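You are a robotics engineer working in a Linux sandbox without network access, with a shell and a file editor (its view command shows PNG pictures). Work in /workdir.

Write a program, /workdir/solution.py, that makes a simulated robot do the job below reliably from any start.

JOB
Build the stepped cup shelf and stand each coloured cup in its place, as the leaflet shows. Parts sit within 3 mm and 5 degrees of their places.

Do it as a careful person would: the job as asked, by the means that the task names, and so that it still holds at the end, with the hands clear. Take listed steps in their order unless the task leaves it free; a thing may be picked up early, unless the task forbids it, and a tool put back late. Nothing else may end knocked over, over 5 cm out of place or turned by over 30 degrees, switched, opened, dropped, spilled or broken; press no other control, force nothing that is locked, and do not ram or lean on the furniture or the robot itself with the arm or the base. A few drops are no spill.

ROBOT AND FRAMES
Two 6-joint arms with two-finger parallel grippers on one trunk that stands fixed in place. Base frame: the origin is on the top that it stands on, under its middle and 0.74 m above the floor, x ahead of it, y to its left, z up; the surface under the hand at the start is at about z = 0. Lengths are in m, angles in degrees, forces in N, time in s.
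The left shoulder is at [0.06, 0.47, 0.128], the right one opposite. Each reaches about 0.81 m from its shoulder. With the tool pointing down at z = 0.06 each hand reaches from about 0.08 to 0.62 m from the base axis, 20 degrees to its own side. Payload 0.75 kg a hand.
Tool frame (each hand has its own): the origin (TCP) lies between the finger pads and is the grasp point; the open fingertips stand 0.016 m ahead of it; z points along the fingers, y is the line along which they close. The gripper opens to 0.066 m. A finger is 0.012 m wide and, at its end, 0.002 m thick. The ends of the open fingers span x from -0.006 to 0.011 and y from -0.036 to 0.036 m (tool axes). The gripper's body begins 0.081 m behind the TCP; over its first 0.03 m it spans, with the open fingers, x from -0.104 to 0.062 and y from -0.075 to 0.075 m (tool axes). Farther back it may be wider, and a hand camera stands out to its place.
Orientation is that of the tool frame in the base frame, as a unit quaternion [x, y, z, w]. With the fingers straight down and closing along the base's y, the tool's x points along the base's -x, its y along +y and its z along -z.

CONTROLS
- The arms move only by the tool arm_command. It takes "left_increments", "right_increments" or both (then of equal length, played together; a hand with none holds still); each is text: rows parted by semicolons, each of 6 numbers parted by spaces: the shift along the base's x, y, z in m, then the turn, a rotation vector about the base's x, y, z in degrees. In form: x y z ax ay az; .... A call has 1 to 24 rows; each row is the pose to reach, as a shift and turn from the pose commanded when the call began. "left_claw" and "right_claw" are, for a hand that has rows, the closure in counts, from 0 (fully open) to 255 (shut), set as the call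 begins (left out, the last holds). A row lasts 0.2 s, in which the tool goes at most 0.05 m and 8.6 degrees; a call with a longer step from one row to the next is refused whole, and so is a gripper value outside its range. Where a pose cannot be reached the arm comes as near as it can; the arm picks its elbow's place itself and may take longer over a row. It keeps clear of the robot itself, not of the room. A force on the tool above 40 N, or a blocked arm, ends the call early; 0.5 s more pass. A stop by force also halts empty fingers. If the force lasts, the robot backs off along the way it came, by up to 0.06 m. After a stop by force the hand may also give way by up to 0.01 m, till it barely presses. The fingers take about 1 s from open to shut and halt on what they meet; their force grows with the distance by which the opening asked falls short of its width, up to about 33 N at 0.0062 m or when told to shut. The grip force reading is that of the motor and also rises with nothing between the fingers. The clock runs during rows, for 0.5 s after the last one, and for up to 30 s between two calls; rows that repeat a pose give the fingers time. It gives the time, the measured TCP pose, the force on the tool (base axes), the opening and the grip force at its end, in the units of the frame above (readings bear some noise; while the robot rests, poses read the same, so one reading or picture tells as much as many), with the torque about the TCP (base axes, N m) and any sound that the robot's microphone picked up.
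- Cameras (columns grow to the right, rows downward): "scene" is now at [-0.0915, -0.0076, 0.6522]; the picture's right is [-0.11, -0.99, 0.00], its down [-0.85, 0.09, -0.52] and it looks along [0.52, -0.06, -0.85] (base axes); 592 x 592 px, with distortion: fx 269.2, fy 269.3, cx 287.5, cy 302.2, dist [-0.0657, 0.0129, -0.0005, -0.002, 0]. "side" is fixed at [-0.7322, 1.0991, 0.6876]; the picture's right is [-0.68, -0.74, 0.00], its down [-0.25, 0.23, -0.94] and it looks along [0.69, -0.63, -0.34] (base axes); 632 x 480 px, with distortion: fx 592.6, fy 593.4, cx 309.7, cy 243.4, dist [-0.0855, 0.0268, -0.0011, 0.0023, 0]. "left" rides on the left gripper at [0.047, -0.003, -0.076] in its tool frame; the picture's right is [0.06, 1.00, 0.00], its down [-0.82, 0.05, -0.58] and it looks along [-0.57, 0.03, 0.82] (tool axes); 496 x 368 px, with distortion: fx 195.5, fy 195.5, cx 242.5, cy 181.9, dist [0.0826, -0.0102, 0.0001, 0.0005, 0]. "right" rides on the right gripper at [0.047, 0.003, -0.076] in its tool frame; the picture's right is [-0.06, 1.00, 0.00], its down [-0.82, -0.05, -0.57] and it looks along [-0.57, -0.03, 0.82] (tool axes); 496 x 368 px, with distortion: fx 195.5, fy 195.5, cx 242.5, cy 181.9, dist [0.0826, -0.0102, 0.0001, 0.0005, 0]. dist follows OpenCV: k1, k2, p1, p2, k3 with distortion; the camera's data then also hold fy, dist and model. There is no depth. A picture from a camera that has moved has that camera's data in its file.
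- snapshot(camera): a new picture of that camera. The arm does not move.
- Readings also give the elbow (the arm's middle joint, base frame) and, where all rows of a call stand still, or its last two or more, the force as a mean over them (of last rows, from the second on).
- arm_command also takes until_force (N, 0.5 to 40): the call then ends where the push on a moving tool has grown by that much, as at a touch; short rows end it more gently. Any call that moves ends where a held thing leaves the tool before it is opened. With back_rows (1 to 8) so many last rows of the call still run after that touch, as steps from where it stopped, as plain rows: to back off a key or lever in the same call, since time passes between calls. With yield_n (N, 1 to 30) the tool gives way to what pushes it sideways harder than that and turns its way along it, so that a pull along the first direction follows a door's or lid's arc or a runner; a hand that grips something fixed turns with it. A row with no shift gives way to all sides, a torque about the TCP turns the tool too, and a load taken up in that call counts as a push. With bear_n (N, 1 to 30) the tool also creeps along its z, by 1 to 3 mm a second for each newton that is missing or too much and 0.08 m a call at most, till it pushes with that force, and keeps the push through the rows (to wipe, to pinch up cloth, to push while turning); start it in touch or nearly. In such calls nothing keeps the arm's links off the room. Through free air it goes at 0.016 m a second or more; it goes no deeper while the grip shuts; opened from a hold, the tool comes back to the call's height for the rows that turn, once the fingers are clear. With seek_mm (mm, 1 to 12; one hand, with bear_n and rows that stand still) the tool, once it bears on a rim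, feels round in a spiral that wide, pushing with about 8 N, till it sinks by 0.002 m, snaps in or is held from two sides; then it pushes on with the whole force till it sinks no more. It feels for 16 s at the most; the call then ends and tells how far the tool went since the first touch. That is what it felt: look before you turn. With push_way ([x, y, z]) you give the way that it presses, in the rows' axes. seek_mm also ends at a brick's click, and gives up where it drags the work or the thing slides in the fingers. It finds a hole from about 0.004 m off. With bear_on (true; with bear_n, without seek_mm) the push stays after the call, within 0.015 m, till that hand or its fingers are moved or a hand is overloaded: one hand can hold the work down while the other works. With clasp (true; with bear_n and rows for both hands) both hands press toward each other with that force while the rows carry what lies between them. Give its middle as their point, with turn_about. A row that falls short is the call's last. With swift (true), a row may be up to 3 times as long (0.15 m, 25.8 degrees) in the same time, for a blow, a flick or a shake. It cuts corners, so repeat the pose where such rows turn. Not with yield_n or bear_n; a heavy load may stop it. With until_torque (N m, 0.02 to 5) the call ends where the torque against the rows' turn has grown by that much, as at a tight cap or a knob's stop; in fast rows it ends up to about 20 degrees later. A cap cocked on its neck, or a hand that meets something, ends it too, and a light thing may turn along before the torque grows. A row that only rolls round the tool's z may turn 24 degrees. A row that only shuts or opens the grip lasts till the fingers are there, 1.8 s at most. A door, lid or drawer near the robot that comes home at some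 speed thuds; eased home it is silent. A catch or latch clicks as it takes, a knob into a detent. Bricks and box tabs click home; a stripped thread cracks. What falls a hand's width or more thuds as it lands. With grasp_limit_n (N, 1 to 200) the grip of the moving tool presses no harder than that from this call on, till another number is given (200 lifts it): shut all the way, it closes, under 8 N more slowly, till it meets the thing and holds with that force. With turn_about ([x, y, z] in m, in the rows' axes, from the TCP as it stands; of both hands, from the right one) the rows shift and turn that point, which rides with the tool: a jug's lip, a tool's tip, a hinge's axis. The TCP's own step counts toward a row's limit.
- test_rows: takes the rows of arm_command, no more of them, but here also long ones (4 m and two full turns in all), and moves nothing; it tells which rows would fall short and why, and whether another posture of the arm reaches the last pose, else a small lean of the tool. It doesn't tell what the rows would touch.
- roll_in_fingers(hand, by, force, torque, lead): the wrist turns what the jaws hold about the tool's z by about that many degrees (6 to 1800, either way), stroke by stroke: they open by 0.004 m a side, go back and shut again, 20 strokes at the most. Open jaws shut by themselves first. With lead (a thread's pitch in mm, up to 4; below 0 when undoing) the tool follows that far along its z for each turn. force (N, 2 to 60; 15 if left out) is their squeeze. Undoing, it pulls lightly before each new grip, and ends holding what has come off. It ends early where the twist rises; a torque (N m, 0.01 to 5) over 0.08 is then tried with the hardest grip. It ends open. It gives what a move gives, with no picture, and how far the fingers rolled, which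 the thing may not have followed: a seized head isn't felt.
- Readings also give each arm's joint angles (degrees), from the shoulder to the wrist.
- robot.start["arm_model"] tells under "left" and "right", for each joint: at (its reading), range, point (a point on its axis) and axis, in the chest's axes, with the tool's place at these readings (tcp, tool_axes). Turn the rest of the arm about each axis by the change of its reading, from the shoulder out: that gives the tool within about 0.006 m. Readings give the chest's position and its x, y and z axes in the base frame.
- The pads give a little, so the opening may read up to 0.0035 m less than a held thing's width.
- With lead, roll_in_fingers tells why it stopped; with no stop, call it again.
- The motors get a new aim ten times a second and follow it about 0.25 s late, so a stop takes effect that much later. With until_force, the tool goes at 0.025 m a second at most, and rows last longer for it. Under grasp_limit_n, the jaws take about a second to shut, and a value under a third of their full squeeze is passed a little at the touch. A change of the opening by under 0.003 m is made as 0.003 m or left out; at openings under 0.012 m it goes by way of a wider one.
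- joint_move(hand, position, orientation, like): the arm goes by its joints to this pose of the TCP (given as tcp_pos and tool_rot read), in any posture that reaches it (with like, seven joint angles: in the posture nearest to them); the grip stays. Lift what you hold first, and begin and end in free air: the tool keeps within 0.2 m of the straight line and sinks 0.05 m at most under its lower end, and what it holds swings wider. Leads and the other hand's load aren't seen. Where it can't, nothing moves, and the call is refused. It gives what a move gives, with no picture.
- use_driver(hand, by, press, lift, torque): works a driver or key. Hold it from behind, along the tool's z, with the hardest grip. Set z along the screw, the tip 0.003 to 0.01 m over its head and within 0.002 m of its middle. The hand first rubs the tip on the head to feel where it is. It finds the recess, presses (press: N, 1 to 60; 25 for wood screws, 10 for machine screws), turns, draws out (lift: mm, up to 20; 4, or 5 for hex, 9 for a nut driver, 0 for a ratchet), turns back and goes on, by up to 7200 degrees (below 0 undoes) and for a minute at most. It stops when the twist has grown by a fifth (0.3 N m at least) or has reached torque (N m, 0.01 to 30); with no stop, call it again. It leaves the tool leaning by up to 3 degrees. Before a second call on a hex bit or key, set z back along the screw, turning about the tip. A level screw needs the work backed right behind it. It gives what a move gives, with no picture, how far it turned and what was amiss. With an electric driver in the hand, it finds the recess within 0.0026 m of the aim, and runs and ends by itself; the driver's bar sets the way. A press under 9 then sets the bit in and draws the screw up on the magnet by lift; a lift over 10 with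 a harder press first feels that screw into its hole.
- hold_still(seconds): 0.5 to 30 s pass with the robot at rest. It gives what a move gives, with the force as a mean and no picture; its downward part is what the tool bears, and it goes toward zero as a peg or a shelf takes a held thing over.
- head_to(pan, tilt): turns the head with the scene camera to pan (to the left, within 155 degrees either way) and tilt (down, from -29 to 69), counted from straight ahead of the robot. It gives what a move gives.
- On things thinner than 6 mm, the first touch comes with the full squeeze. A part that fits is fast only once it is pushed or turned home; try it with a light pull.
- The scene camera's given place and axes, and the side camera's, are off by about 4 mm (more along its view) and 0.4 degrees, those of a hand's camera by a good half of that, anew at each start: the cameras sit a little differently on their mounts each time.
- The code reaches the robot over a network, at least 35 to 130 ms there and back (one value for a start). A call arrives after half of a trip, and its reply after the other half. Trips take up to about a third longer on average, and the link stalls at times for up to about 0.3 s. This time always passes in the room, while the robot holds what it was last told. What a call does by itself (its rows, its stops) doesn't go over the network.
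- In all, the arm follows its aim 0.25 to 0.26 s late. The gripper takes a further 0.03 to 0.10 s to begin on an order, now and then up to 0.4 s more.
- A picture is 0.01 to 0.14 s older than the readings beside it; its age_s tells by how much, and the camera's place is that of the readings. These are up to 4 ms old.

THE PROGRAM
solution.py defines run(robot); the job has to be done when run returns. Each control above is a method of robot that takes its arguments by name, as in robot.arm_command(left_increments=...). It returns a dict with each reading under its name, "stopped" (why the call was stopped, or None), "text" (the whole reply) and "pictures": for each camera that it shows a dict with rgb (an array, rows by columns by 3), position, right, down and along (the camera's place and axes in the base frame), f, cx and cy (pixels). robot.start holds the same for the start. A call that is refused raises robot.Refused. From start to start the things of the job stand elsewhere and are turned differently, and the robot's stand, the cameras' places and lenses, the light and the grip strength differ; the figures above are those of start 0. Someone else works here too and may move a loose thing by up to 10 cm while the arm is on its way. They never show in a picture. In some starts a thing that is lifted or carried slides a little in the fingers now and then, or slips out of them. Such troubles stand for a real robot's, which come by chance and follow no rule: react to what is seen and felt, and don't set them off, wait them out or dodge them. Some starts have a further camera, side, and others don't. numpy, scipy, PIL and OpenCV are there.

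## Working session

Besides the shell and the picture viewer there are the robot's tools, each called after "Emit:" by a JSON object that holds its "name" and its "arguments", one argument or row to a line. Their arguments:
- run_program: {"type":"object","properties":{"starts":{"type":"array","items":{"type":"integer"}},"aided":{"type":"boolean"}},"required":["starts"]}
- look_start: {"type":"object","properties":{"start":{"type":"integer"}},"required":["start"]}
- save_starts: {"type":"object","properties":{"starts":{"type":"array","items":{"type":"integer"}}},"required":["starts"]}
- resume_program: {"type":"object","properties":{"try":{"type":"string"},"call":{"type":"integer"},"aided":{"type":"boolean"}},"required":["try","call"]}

Start 0 reads:
t: 0.0
left_tcp_pos: [0.3818, 0.6372, 0.2028]
left_tool_rot: [-0.002, 1.0, -0.005, -0.012]
left_contact_force: [0.4, -0.4, 0.2]
left_wrist_torque: [-0.01, 0.05, 0.02]
left_width: 0.0659
left_grasp_force: 0.1
left_joint angles: [-27.5, 1.8, 0.0, 92.7, -0.1, 87.0, -27.3]
left_elbow: [0.121, 0.502, 0.426]
right_tcp_pos: [0.35, -0.2285, 0.2418]
right_tool_rot: [-0.002, 1.0, -0.006, -0.007]
right_contact_force: [-0.3, -0.1, -0.5]
right_wrist_torque: [0.01, 0.02, -0.02]
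right_width: 0.0659
right_grasp_force: 0.1
right_joint angles: [39.8, 4.3, 0.0, 82.1, 0.0, 94.8, 39.5]
right_elbow: [0.1229, -0.4179, 0.4229]
chest position: [0.0, 0.0, 0.1277]
chest axes: [[1.0, 0.0, 0.0], [0.0, 1.0, 0.0], [0.0, 0.0, 1.0]]
head pan, tilt: [-6.3, 58.6]
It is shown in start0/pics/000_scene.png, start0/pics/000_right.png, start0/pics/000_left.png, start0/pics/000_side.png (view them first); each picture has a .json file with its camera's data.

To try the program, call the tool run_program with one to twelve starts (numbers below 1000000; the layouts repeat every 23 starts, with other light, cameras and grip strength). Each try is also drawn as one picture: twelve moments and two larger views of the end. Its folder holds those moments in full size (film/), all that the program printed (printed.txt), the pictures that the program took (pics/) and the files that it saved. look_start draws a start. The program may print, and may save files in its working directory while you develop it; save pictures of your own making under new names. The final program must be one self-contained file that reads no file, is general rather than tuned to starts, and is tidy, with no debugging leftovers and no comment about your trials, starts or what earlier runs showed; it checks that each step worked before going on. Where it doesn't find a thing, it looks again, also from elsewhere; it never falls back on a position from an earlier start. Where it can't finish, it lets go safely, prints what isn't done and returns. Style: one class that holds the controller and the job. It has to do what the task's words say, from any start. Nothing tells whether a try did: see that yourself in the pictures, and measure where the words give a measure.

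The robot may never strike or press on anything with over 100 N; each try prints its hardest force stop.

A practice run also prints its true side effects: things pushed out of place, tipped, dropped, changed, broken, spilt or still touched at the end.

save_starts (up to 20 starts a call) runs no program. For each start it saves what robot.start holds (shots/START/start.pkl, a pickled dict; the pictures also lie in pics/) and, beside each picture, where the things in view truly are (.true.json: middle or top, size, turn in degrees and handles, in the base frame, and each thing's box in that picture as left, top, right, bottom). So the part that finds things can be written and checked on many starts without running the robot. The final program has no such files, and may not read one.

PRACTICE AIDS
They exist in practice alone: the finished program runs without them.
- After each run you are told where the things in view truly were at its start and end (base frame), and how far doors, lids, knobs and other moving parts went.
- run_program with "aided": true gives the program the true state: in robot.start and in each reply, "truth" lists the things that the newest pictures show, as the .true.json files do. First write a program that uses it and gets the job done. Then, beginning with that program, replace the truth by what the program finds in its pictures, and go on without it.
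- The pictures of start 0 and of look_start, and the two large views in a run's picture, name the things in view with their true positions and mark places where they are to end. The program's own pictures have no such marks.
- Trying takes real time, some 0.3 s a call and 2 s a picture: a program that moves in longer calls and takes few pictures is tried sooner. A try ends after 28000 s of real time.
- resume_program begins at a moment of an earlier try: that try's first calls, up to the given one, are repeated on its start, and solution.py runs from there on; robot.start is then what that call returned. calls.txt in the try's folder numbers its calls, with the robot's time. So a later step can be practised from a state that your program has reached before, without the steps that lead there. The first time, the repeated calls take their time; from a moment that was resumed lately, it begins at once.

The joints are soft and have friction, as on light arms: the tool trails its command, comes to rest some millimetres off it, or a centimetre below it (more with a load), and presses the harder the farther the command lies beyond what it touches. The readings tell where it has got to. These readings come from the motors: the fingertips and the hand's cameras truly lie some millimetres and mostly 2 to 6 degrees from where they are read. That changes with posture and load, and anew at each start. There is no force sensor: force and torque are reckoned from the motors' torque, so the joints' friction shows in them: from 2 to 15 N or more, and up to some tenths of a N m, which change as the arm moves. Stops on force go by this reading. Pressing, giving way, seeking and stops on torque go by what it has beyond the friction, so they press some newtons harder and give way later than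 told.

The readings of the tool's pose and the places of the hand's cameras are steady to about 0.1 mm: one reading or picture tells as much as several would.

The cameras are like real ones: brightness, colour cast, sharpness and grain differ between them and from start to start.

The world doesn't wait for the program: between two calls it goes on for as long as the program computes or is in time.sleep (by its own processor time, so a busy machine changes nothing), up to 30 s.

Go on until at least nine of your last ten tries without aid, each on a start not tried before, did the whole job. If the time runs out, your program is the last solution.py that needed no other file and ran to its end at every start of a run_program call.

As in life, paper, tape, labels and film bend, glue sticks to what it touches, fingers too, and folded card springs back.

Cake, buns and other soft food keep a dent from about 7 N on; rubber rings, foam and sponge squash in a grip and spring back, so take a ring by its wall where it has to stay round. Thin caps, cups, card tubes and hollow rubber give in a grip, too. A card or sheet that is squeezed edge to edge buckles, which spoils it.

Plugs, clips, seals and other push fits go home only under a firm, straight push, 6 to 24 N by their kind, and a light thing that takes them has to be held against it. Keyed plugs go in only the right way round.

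```bash
cd /workdir; ls -laR . | head -50; cat start0/pics/*.json; nproc; python3 -c "import cv2, scipy, numpy; print(cv2.__version__, scipy.__version__, numpy.__version__)"
```

```text
.:
total 16
drwxr-xr-x  4 agent agent 4096 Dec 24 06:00 .
drwxr-xr-x 22 root  root  4096 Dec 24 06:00 ..
drwxr-xr-x  2 agent agent 4096 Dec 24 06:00 pics
drwxr-xr-x  3 agent agent 4096 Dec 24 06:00 start0

./pics:
total 8
drwxr-xr-x 2 agent agent 4096 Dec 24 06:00 .
drwxr-xr-x 4 agent agent 4096 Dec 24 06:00 ..

./start0:
total 12
drwxr-xr-x 3 agent agent 4096 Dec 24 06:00 .
drwxr-xr-x 4 agent agent 4096 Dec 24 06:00 ..
drwxr-xr-x 2 agent agent 4096 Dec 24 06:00 pics

./start0/pics:
total 1308
drwxr-xr-x 2 agent agent   4096 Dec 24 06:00 .
drwxr-xr-x 3 agent agent   4096 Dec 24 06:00 ..
-rw-r--r-- 1 agent agent    275 Jan  1  1970 000_left.json
-rw-r--r-- 1 agent agent 217025 Jan  1  1970 000_left.png
-rw-r--r-- 1 agent agent    278 Jan  1  1970 000_right.json
-rw-r--r-- 1 agent agent 234633 Jan  1  1970 000_right.png
-rw-r--r-- 1 agent agent    279 Jan  1  1970 000_scene.json
-rw-r--r-- 1 agent agent 422591 Jan  1  1970 000_scene.png
-rw-r--r-- 1 agent agent    277 Jan  1  1970 000_side.json
-rw-r--r-- 1 agent agent 432417 Jan  1  1970 000_side.png
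{"position": [0.3362, 0.635, 0.2796], "right": [-0.0629, 0.998, -0.0088], "down": [0.8297, 0.0572, 0.5553], "along": [0.5546, 0.0276, -0.8316], "f": 195.5, "cx": 242.5, "cy": 181.9, "fy": 195.5, "dist": [0.0826, -0.0102, 0.0001, 0.0005, 0], "model": "radial", "age_s": 0.021}{"position": [0.3037, -0.2248, 0.3187], "right": [0.0559, 0.9984, -0.013], "down": [0.8251, -0.0388, 0.5637], "along": [0.5622, -0.0422, -0.8259], "f": 195.5, "cx": 242.5, "cy": 181.9, "fy": 195.5, "dist": [0.0826, -0.0102, 0.0001, 0.0005, 0], "model": "radial", "age_s": 0.028}{"position": [-0.0915, -0.0076, 0.6522], "right": [-0.1101, -0.9939, 0.0], "down": [-0.848, 0.0939, -0.5216], "along": [0.5184, -0.0574, -0.8532], "f": 269.2, "cx": 287.5, "cy": 302.2, "fy": 269.3, "dist": [-0.0657, 0.0129, -0.0005, -0.002, 0], "model": "radial", "age_s": 0.014}{"position": [-0.7322, 1.0991, 0.6876], "right": [-0.6759, -0.737, 0.0], "down": [-0.2528, 0.2318, -0.9393], "along": [0.6923, -0.6349, -0.343], "f": 592.6, "cx": 309.7, "cy": 243.4, "fy": 593.4, "dist": [-0.0855, 0.0268, -0.0011, 0.0023, 0], "model": "radial", "age_s": 0.041}2
4.12.0 1.16.1 2.3.5
```

View /workdir/start0/pics/000_scene.png

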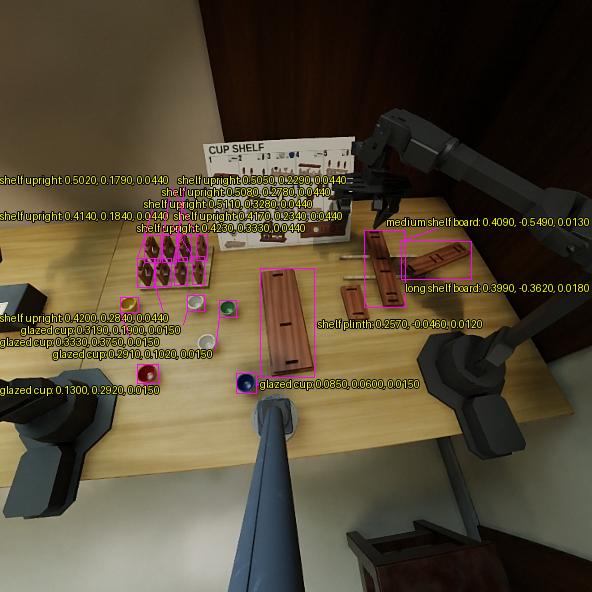

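View /workdir/start0/pics/000_right.png

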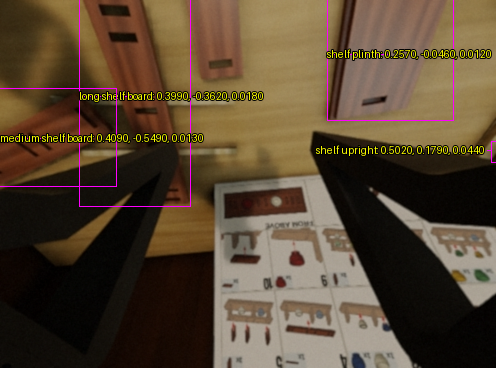

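View /workdir/start0/pics/000_left.png

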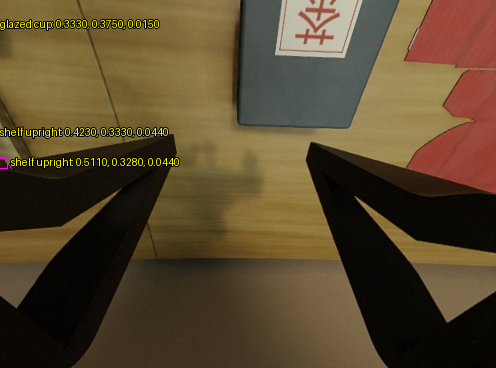

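View /workdir/start0/pics/000_side.png

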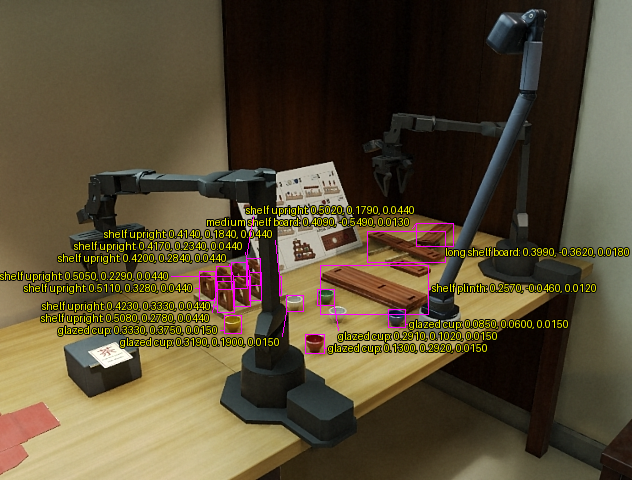

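Emit:
{"name": "save_starts", "arguments": {
  "starts": [0,1,2,3,4,5,6,7,8,9,10,11,12,13,14,15,16,17,18,19]
}}

```text
shots/0: start.pkl, pics/000_scene.true.json, pics/000_right.true.json, pics/000_left.true.json, pics/000_side.true.json
shots/1: start.pkl, pics/000_scene.true.json, pics/000_right.true.json, pics/000_left.true.json, pics/000_side.true.json
shots/2: start.pkl, pics/000_scene.true.json, pics/000_right.true.json, pics/000_left.true.json, pics/000_side.true.json
shots/3: start.pkl, pics/000_scene.true.json, pics/000_right.true.json, pics/000_left.true.json, pics/000_side.true.json
shots/4: start.pkl, pics/000_scene.true.json, pics/000_right.true.json, pics/000_left.true.json, pics/000_side.true.json
shots/5: start.pkl, pics/000_scene.true.json, pics/000_right.true.json, pics/000_left.true.json, pics/000_side.true.json
shots/6: start.pkl, pics/000_scene.true.json, pics/000_right.true.json, pics/000_left.true.json, pics/000_side.true.json
shots/7: start.pkl, pics/000_scene.true.json, pics/000_right.true.json, pics/000_left.true.json, pics/000_side.true.json
shots/8: start.pkl, pics/000_scene.true.json, pics/000_right.true.json, pics/000_left.true.json, pics/000_side.true.json
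shots/9: start.pkl, pics/000_scene.true.json, pics/000_right.true.json, pics/000_left.true.json, pics/000_side.true.json
shots/10: start.pkl, pics/000_scene.true.json, pics/000_right.true.json, pics/000_left.true.json, pics/000_side.true.json
shots/11: start.pkl, pics/000_scene.true.json, pics/000_right.true.json, pics/000_left.true.json, pics/000_side.true.json
shots/12: start.pkl, pics/000_scene.true.json, pics/000_right.true.json, pics/000_left.true.json, pics/000_side.true.json
shots/13: start.pkl, pics/000_scene.true.json, pics/000_right.true.json, pics/000_left.true.json, pics/000_side.true.json
shots/14: start.pkl, pics/000_scene.true.json, pics/000_right.true.json, pics/000_left.true.json, pics/000_side.true.json
shots/15: start.pkl, pics/000_scene.true.json, pics/000_right.true.json, pics/000_left.true.json, pics/000_side.true.json
shots/16: start.pkl, pics/000_scene.true.json, pics/000_right.true.json, pics/000_left.true.json, pics/000_side.true.json
shots/17: start.pkl, pics/000_scene.true.json, pics/000_right.true.json, pics/000_left.true.json, pics/000_side.true.json
shots/18: start.pkl, pics/000_scene.true.json, pics/000_right.true.json, pics/000_left.true.json, pics/000_side.true.json
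shots/19: start.pkl, pics/000_scene.true.json, pics/000_right.true.json, pics/000_left.true.json, pics/000_side.true.json
```

Emit:
{"name": "save_starts", "arguments": {
  "starts": [20,21,22,23,24,25,26,27,28,29,30,31,32,33,34,35,36,37,38,39]
}}

```text
shots/20: start.pkl, pics/000_scene.true.json, pics/000_right.true.json, pics/000_left.true.json, pics/000_side.true.json
shots/21: start.pkl, pics/000_scene.true.json, pics/000_right.true.json, pics/000_left.true.json, pics/000_side.true.json
shots/22: start.pkl, pics/000_scene.true.json, pics/000_right.true.json, pics/000_left.true.json, pics/000_side.true.json
shots/23: start.pkl, pics/000_scene.true.json, pics/000_right.true.json, pics/000_left.true.json, pics/000_side.true.json
shots/24: start.pkl, pics/000_scene.true.json, pics/000_right.true.json, pics/000_left.true.json, pics/000_side.true.json
shots/25: start.pkl, pics/000_scene.true.json, pics/000_right.true.json, pics/000_left.true.json, pics/000_side.true.json
shots/26: start.pkl, pics/000_scene.true.json, pics/000_right.true.json, pics/000_left.true.json, pics/000_side.true.json
shots/27: start.pkl, pics/000_scene.true.json, pics/000_right.true.json, pics/000_left.true.json, pics/000_side.true.json
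shots/28: start.pkl, pics/000_scene.true.json, pics/000_right.true.json, pics/000_left.true.json, pics/000_side.true.json
shots/29: start.pkl, pics/000_scene.true.json, pics/000_right.true.json, pics/000_left.true.json, pics/000_side.true.json
shots/30: start.pkl, pics/000_scene.true.json, pics/000_right.true.json, pics/000_left.true.json, pics/000_side.true.json
shots/31: start.pkl, pics/000_scene.true.json, pics/000_right.true.json, pics/000_left.true.json, pics/000_side.true.json
shots/32: start.pkl, pics/000_scene.true.json, pics/000_right.true.json, pics/000_left.true.json, pics/000_side.true.json
shots/33: start.pkl, pics/000_scene.true.json, pics/000_right.true.json, pics/000_left.true.json, pics/000_side.true.json
shots/34: start.pkl, pics/000_scene.true.json, pics/000_right.true.json, pics/000_left.true.json, pics/000_side.true.json
shots/35: start.pkl, pics/000_scene.true.json, pics/000_right.true.json, pics/000_left.true.json, pics/000_side.true.json
shots/36: start.pkl, pics/000_scene.true.json, pics/000_right.true.json, pics/000_left.true.json, pics/000_side.true.json
shots/37: start.pkl, pics/000_scene.true.json, pics/000_right.true.json, pics/000_left.true.json, pics/000_side.true.json
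shots/38: start.pkl, pics/000_scene.true.json, pics/000_right.true.json, pics/000_left.true.json, pics/000_side.true.json
shots/39: start.pkl, pics/000_scene.true.json, pics/000_right.true.json, pics/000_left.true.json, pics/000_side.true.json
```

```bash
cd /workdir; ls -R shots/0; cat shots/0/pics/000_scene.true.json; echo; python3 -c "
import pickle
d=pickle.load(open('shots/0/start.pkl','rb'))
for k,v in d.items():
    if k=='pictures':
        for c,p in v.items(): print(c,{a:(b if a!='rgb' else b.shape) for a,b in p.items()})
    else: print(k,repr(v))
"
```

```text
shots/0:
pics
start.pkl

shots/0/pics:
000_left.json
000_left.png
000_left.true.json
000_right.json
000_right.png
000_right.true.json
000_scene.json
000_scene.png
000_scene.true.json
000_side.json
000_side.png
000_side.true.json
{"time_s": 0.0, "things": [{"name": "shelf plinth", "centre": [0.257, -0.046, 0.012], "size": [0.31, 0.104, 0.024], "yaw": 2.0, "tilt": 0, "foot_top_z": [0.0, 0.024], "box": [260, 268, 314, 377]}, {"name": "shelf upright", "centre": [0.423, 0.333, 0.044], "size": [0.012, 0.058, 0.078], "yaw": -93.0, "tilt": 0, "foot_top_z": [0.005, 0.083], "box": [137, 258, 154, 287]}, {"name": "shelf upright", "centre": [0.42, 0.284, 0.044], "size": [0.012, 0.058, 0.078], "yaw": -93.0, "tilt": 0, "foot_top_z": [0.005, 0.083], "box": [155, 258, 171, 286]}, {"name": "shelf upright", "centre": [0.417, 0.234, 0.044], "size": [0.012, 0.058, 0.078], "yaw": -93.0, "tilt": 0, "foot_top_z": [0.005, 0.083], "box": [174, 257, 187, 285]}, {"name": "glazed cup", "centre": [0.085, 0.06, 0.015], "size": [0.044, 0.042, 0.031], "yaw": -143.0, "tilt": 0, "foot_top_z": [0.0, 0.031], "box": [236, 373, 256, 393]}, {"name": "glazed cup", "centre": [0.319, 0.19, 0.015], "size": [0.044, 0.042, 0.031], "yaw": -2.0, "tilt":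 0, "foot_top_z": [0.0, 0.031], "box": [187, 295, 204, 311]}, {"name": "long shelf board", "centre": [0.399, -0.362, 0.018], "size": [0.29, 0.058, 0.012], "yaw": -4.0, "tilt": 0, "foot_top_z": [0.012, 0.024], "box": [364, 230, 405, 307]}, {"name": "shelf upright", "centre": [0.414, 0.184, 0.044], "size": [0.012, 0.058, 0.078], "yaw": -93.0, "tilt": 0, "foot_top_z": [0.005, 0.083], "box": [192, 256, 204, 284]}, {"name": "shelf upright", "centre": [0.511, 0.328, 0.044], "size": [0.012, 0.058, 0.078], "yaw": -93.0, "tilt": 0, "foot_top_z": [0.005, 0.083], "box": [144, 235, 160, 262]}, {"name": "shelf upright", "centre": [0.508, 0.278, 0.044], "size": [0.012, 0.058, 0.078], "yaw": -93.0, "tilt": 0, "foot_top_z": [0.005, 0.083], "box": [162, 235, 176, 262]}, {"name": "glazed cup", "centre": [0.333, 0.375, 0.015], "size": [0.044, 0.042, 0.031], "yaw": -89.0, "tilt": 0, "foot_top_z": [0.0, 0.031], "box": [120, 297, 138, 312]}, {"name": "glazed cup", "centre": [0.291, 0.102, 0.015], "size": [0.044, 0.042, 0.031], "yaw": -134.0, "tilt": 0, "foot_top_z": [0.0, 0.031], "box": [219, 300, 236, 317]}, {"name": "medium shelf board", "centre": [0.409, -0.549, 0.013], "size": [0.246, 0.058, 0.012], "yaw": 109.0, "tilt": 5, "foot_top_z": [0.0, 0.025], "box": [401, 241, 471, 279]}, {"name": "shelf upright", "centre": [0.505, 0.229, 0.044], "size": [0.012, 0.058, 0.078], "yaw": -93.0, "tilt": 0, "foot_top_z": [0.005, 0.083], "box": [178, 234, 191, 261]}, {"name": "shelf upright", "centre": [0.502, 0.179, 0.044], "size": [0.012, 0.058, 0.078], "yaw": -93.0, "tilt": 0, "foot_top_z": [0.005, 0.083], "box": [196, 234, 207, 260]}, {"name": "glazed cup", "centre": [0.13, 0.292, 0.015], "size": [0.044, 0.042, 0.031], "yaw": -81.0, "tilt": 0, "foot_top_z": [0.0, 0.031], "box": [137, 364, 158, 383]}]}
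stopped None
text 't: 0.0\nleft_tcp_pos: [0.3818, 0.6372, 0.2028]\nleft_tool_rot: [-0.002, 1.0, -0.005, -0.012]\nleft_contact_force: [0.4, -0.4, 0.2]\nleft_wrist_torque: [-0.01, 0.05, 0.02]\nleft_width: 0.0659\nleft_grasp_force: 0.1\nleft_joint angles: [-27.5, 1.8, 0.0, 92.7, -0.1, 87.0, -27.3]\nleft_elbow: [0.121, 0.502, 0.426]\nright_tcp_pos: [0.35, -0.2285, 0.2418]\nright_tool_rot: [-0.002, 1.0, -0.006, -0.007]\nright_contact_force: [-0.3, -0.1, -0.5]\nright_wrist_torque: [0.01, 0.02, -0.02]\nright_width: 0.0659\nright_grasp_force: 0.1\nright_joint angles: [39.8, 4.3, 0.0, 82.1, 0.0, 94.8, 39.5]\nright_elbow: [0.1229, -0.4179, 0.4229]\nchest position: [0.0, 0.0, 0.1277]\nchest axes: [[1.0, 0.0, 0.0], [0.0, 1.0, 0.0], [0.0, 0.0, 1.0]]\nhead pan, tilt: [-6.3, 58.6]'
t 0.0
left_tcp_pos [0.3818, 0.6372, 0.2028]
left_tool_rot [-0.002, 1.0, -0.005, -0.012]
left_contact_force [0.4, -0.4, 0.2]
left_wrist_torque [-0.01, 0.05, 0.02]
left_width 0.0659
left_grasp_force 0.1
left_joint angles [-27.5, 1.8, 0.0, 92.7, -0.1, 87.0, -27.3]
left_elbow [0.121, 0.502, 0.426]
right_tcp_pos [0.35, -0.2285, 0.2418]
right_tool_rot [-0.002, 1.0, -0.006, -0.007]
right_contact_force [-0.3, -0.1, -0.5]
right_wrist_torque [0.01, 0.02, -0.02]
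right_width 0.0659
right_grasp_force 0.1
right_joint angles [39.8, 4.3, 0.0, 82.1, 0.0, 94.8, 39.5]
right_elbow [0.1229, -0.4179, 0.4229]
chest position [0.0, 0.0, 0.1277]
chest axes [[1.0, 0.0, 0.0], [0.0, 1.0, 0.0], [0.0, 0.0, 1.0]]
head pan, tilt [-6.3, 58.6]
scene {'position': array([-0.0915, -0.0076,  0.6522]), 'right': array([-0.1101, -0.9939,  0.    ]), 'down': array([-0.848 ,  0.0939, -0.5216]), 'along': array([ 0.5184, -0.0574, -0.8532]), 'f': 269.2, 'cx': 287.5, 'cy': 302.2, 'fy': 269.3, 'dist': array([-0.0657,  0.0129, -0.0005, -0.002 ,  0.    ]), 'model': 'radial', 'age_s': 0.014, 'rgb': (592, 592, 3)}
right {'position': array([ 0.3037, -0.2248,  0.3187]), 'right': array([ 0.0559,  0.9984, -0.013 ]), 'down': array([ 0.8251, -0.0388,  0.5637]), 'along': array([ 0.5622, -0.0422, -0.8259]), 'f': 195.5, 'cx': 242.5, 'cy': 181.9, 'fy': 195.5, 'dist': array([ 0.0826, -0.0102,  0.0001,  0.0005,  0.    ]), 'model': 'radial', 'age_s': 0.028, 'rgb': (368, 496, 3)}
left {'position': array([0.3362, 0.635 , 0.2796]), 'right': array([-0.0629,  0.998 , -0.0088]), 'down': array([0.8297, 0.0572, 0.5553]), 'along': array([ 0.5546,  0.0276, -0.8316]), 'f': 195.5, 'cx': 242.5, 'cy': 181.9, 'fy': 195.5, 'dist': array([ 0.0826, -0.0102,  0.0001,  0.0005,  0.    ]), 'model': 'radial', 'age_s': 0.021, 'rgb': (368, 496, 3)}
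side {'position': array([-0.7322,  1.0991,  0.6876]), 'right': array([-0.6759, -0.737 ,  0.    ]), 'down': array([-0.2528,  0.2318, -0.9393]), 'along': array([ 0.6923, -0.6349, -0.343 ]), 'f': 592.6, 'cx': 309.7, 'cy': 243.4, 'fy': 593.4, 'dist': array([-0.0855,  0.0268, -0.0011,  0.0023,  0.    ]), 'model': 'radial', 'age_s': 0.041, 'rgb': (480, 632, 3)}
arm_model {'left': {'at': [-27.46, 1.79, 0.0, 92.73, -0.08, 87.02, -27.29], 'range': [[-175.0, 175.0], [-104.0, 70.0], [0.0, 0.0], [2.0, 178.0], [-175.0, 175.0], [-105.0, 126.0], [-175.0, 175.0]], 'point': [[0.06, 0.47, -0.048], [0.06, 0.47, 0.0], [0.06, 0.47, 0.0], [0.1211, 0.5018, 0.298], [0.298, 0.5937, 0.2823], [0.3865, 0.6397, 0.2744], [0.3839, 0.6385, 0.1697]], 'axis': [[0.0, 0.0, -1.0], [-0.4611, 0.8873, 0.0], [0.0, 0.0, 0.0], [-0.4611, 0.8873, 0.0], [-0.8846, -0.4597, 0.0787], [-0.4611, 0.8874, 0.0013], [0.0244, 0.0111, 0.9996]], 'slides': [False, False, False, False, False, False, False], 'tcp': [0.3817, 0.6374, 0.0747], 'tool_axes': [[-0.9997, -0.0035, 0.0236], [-0.0038, 0.9999, -0.0111], [-0.0236, -0.0111, -0.9997]]}, 'right': {'at': [39.8, 4.32, 0.0, 82.06, 0.0, 94.77, 39.5], 'range': [[-175.0, 175.0], [-104.0, 70.0], [0.0, 0.0], [2.0, 178.0], [-175.0, 175.0], [-105.0, 126.0], [-175.0, 175.0]], 'point': [[0.06, -0.47, -0.048], [0.06, -0.47, 0.0], [0.06, -0.47, 0.0], [0.123, -0.4175, 0.2947], [0.2763, -0.2898, 0.3073], [0.353, -0.2259, 0.3136], [0.3514, -0.2273, 0.2089]], 'axis': [[0.0, 0.0, 1.0], [-0.6401, 0.7683, 0.0], [0.0, 0.0, 0.0], [-0.6401, 0.7683, 0.0], [0.7668, 0.6388, 0.0631], [-0.6401, 0.7683, 0.0], [-0.0155, -0.0129, -0.9998]], 'slides': [False, False, False, False, False, False, False], 'tcp': [0.35, -0.2285, 0.1139], 'tool_axes': [[-0.9999, -0.0044, 0.0148], [-0.0045, 0.9999, -0.0128], [-0.0147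, -0.0129, -0.9998]]}}
```

```bash
cd /workdir; mkdir -p v; cat > crop.py <<'E'
import sys
from PIL import Image
f,x0,y0,x1,y1,s,o=sys.argv[1],*map(int,sys.argv[2:7]),sys.argv[7]
im=Image.open(f).crop((x0,y0,x1,y1)); im=im.resize((im.width*s,im.height*s),Image.BICUBIC); im.save(o)
E
python3 crop.py shots/0/pics/000_scene.png 110 120 490 410 4 v/a.png; python3 crop.py shots/0/pics/000_side.png 180 140 480 370 5 v/b.png; python3 crop.py shots/0/pics/000_right.png 0 0 496 368 3 v/c.png
```

```text
(no output)
```

View /workdir/v/a.png

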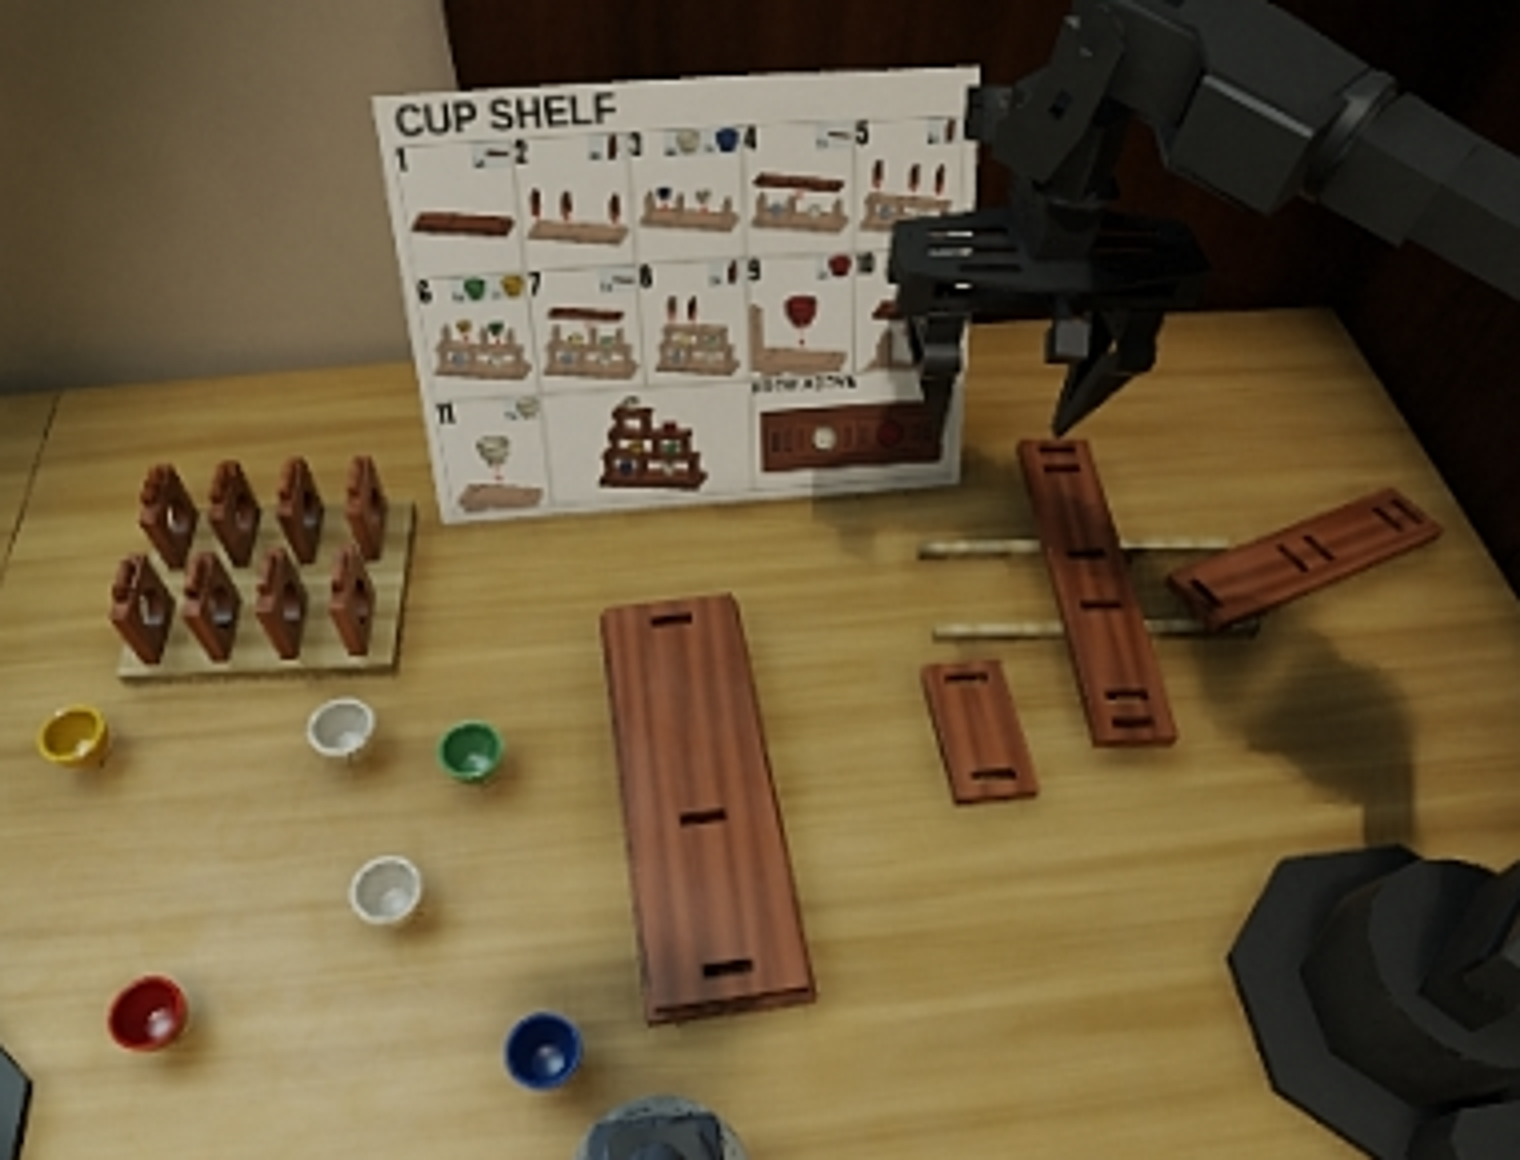

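View /workdir/v/b.png

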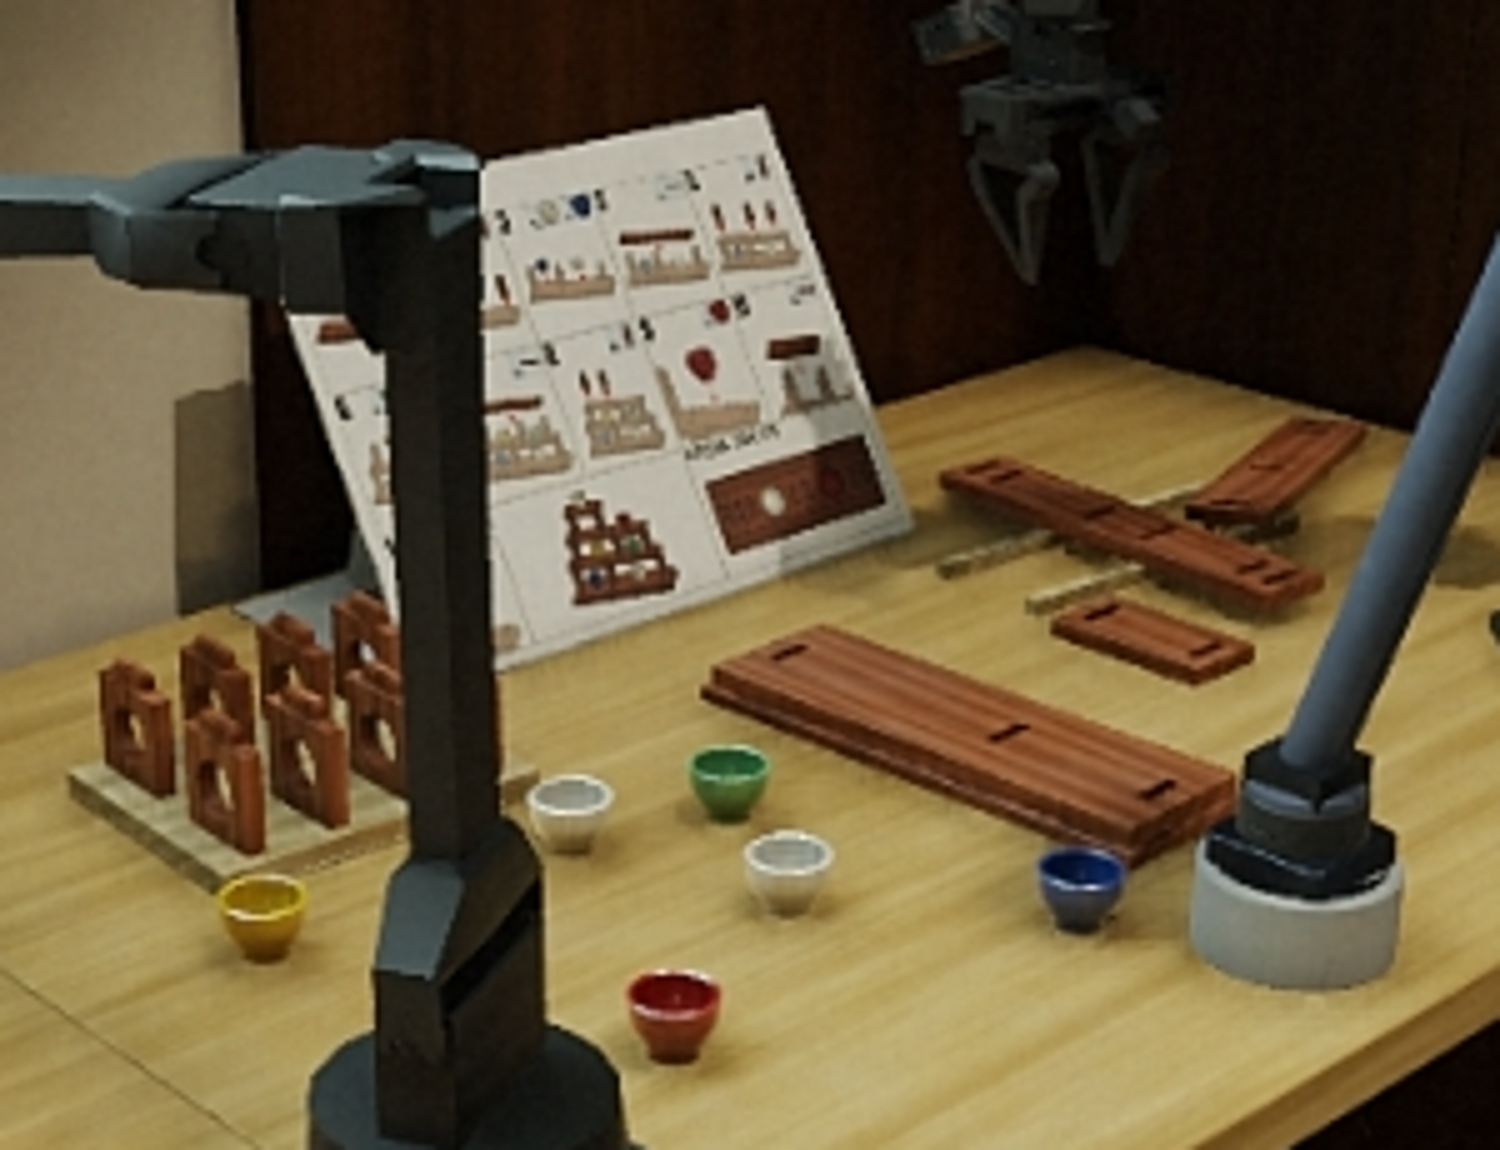

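View /workdir/v/c.png

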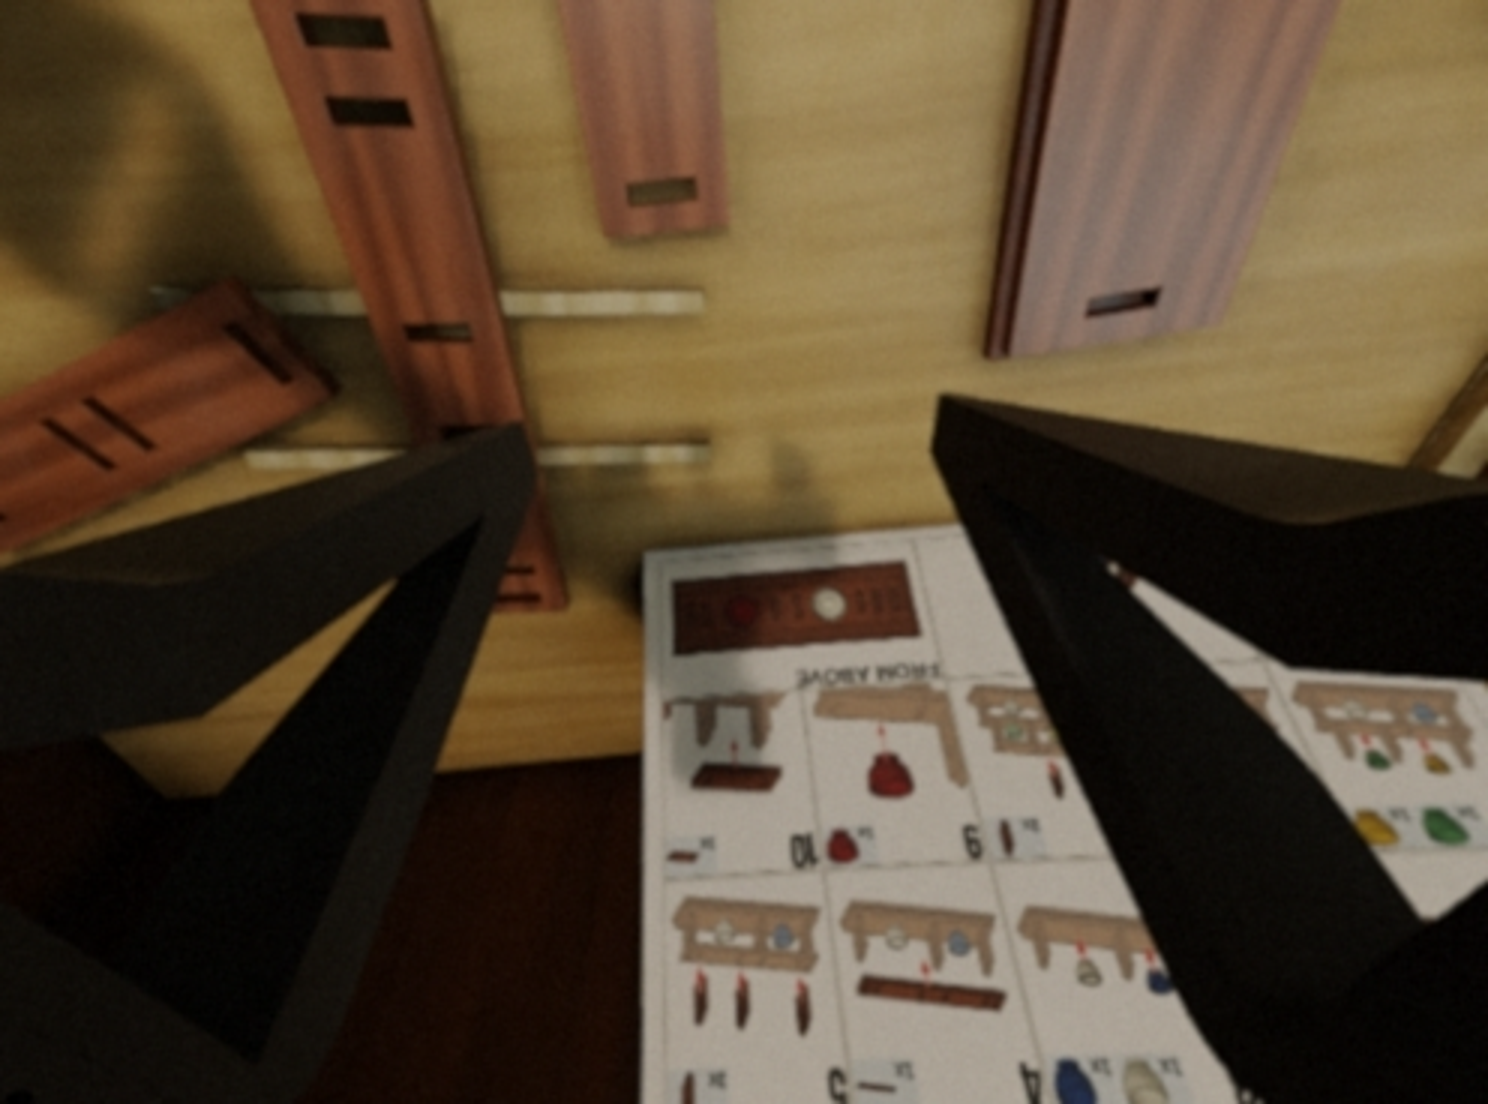

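```bash
cd /workdir; cat > mont.py <<'E'
from PIL import Image, ImageDraw
import sys
for k in range(4):
    M=Image.new('RGB',(1776,1184))
    for i in range(6):
        s=k*6+i
        im=Image.open(f'shots/{s}/pics/000_scene.png').convert('RGB'); ImageDraw.Draw(im).text((5,5),str(s)+' '+str(im.size),fill=(255,255,0))
        M.paste(im,((i%3)*592,(i//3)*592))
    M.save(f'v/m{k}.png')
E
python3 mont.py
```

```text
(no output)
```

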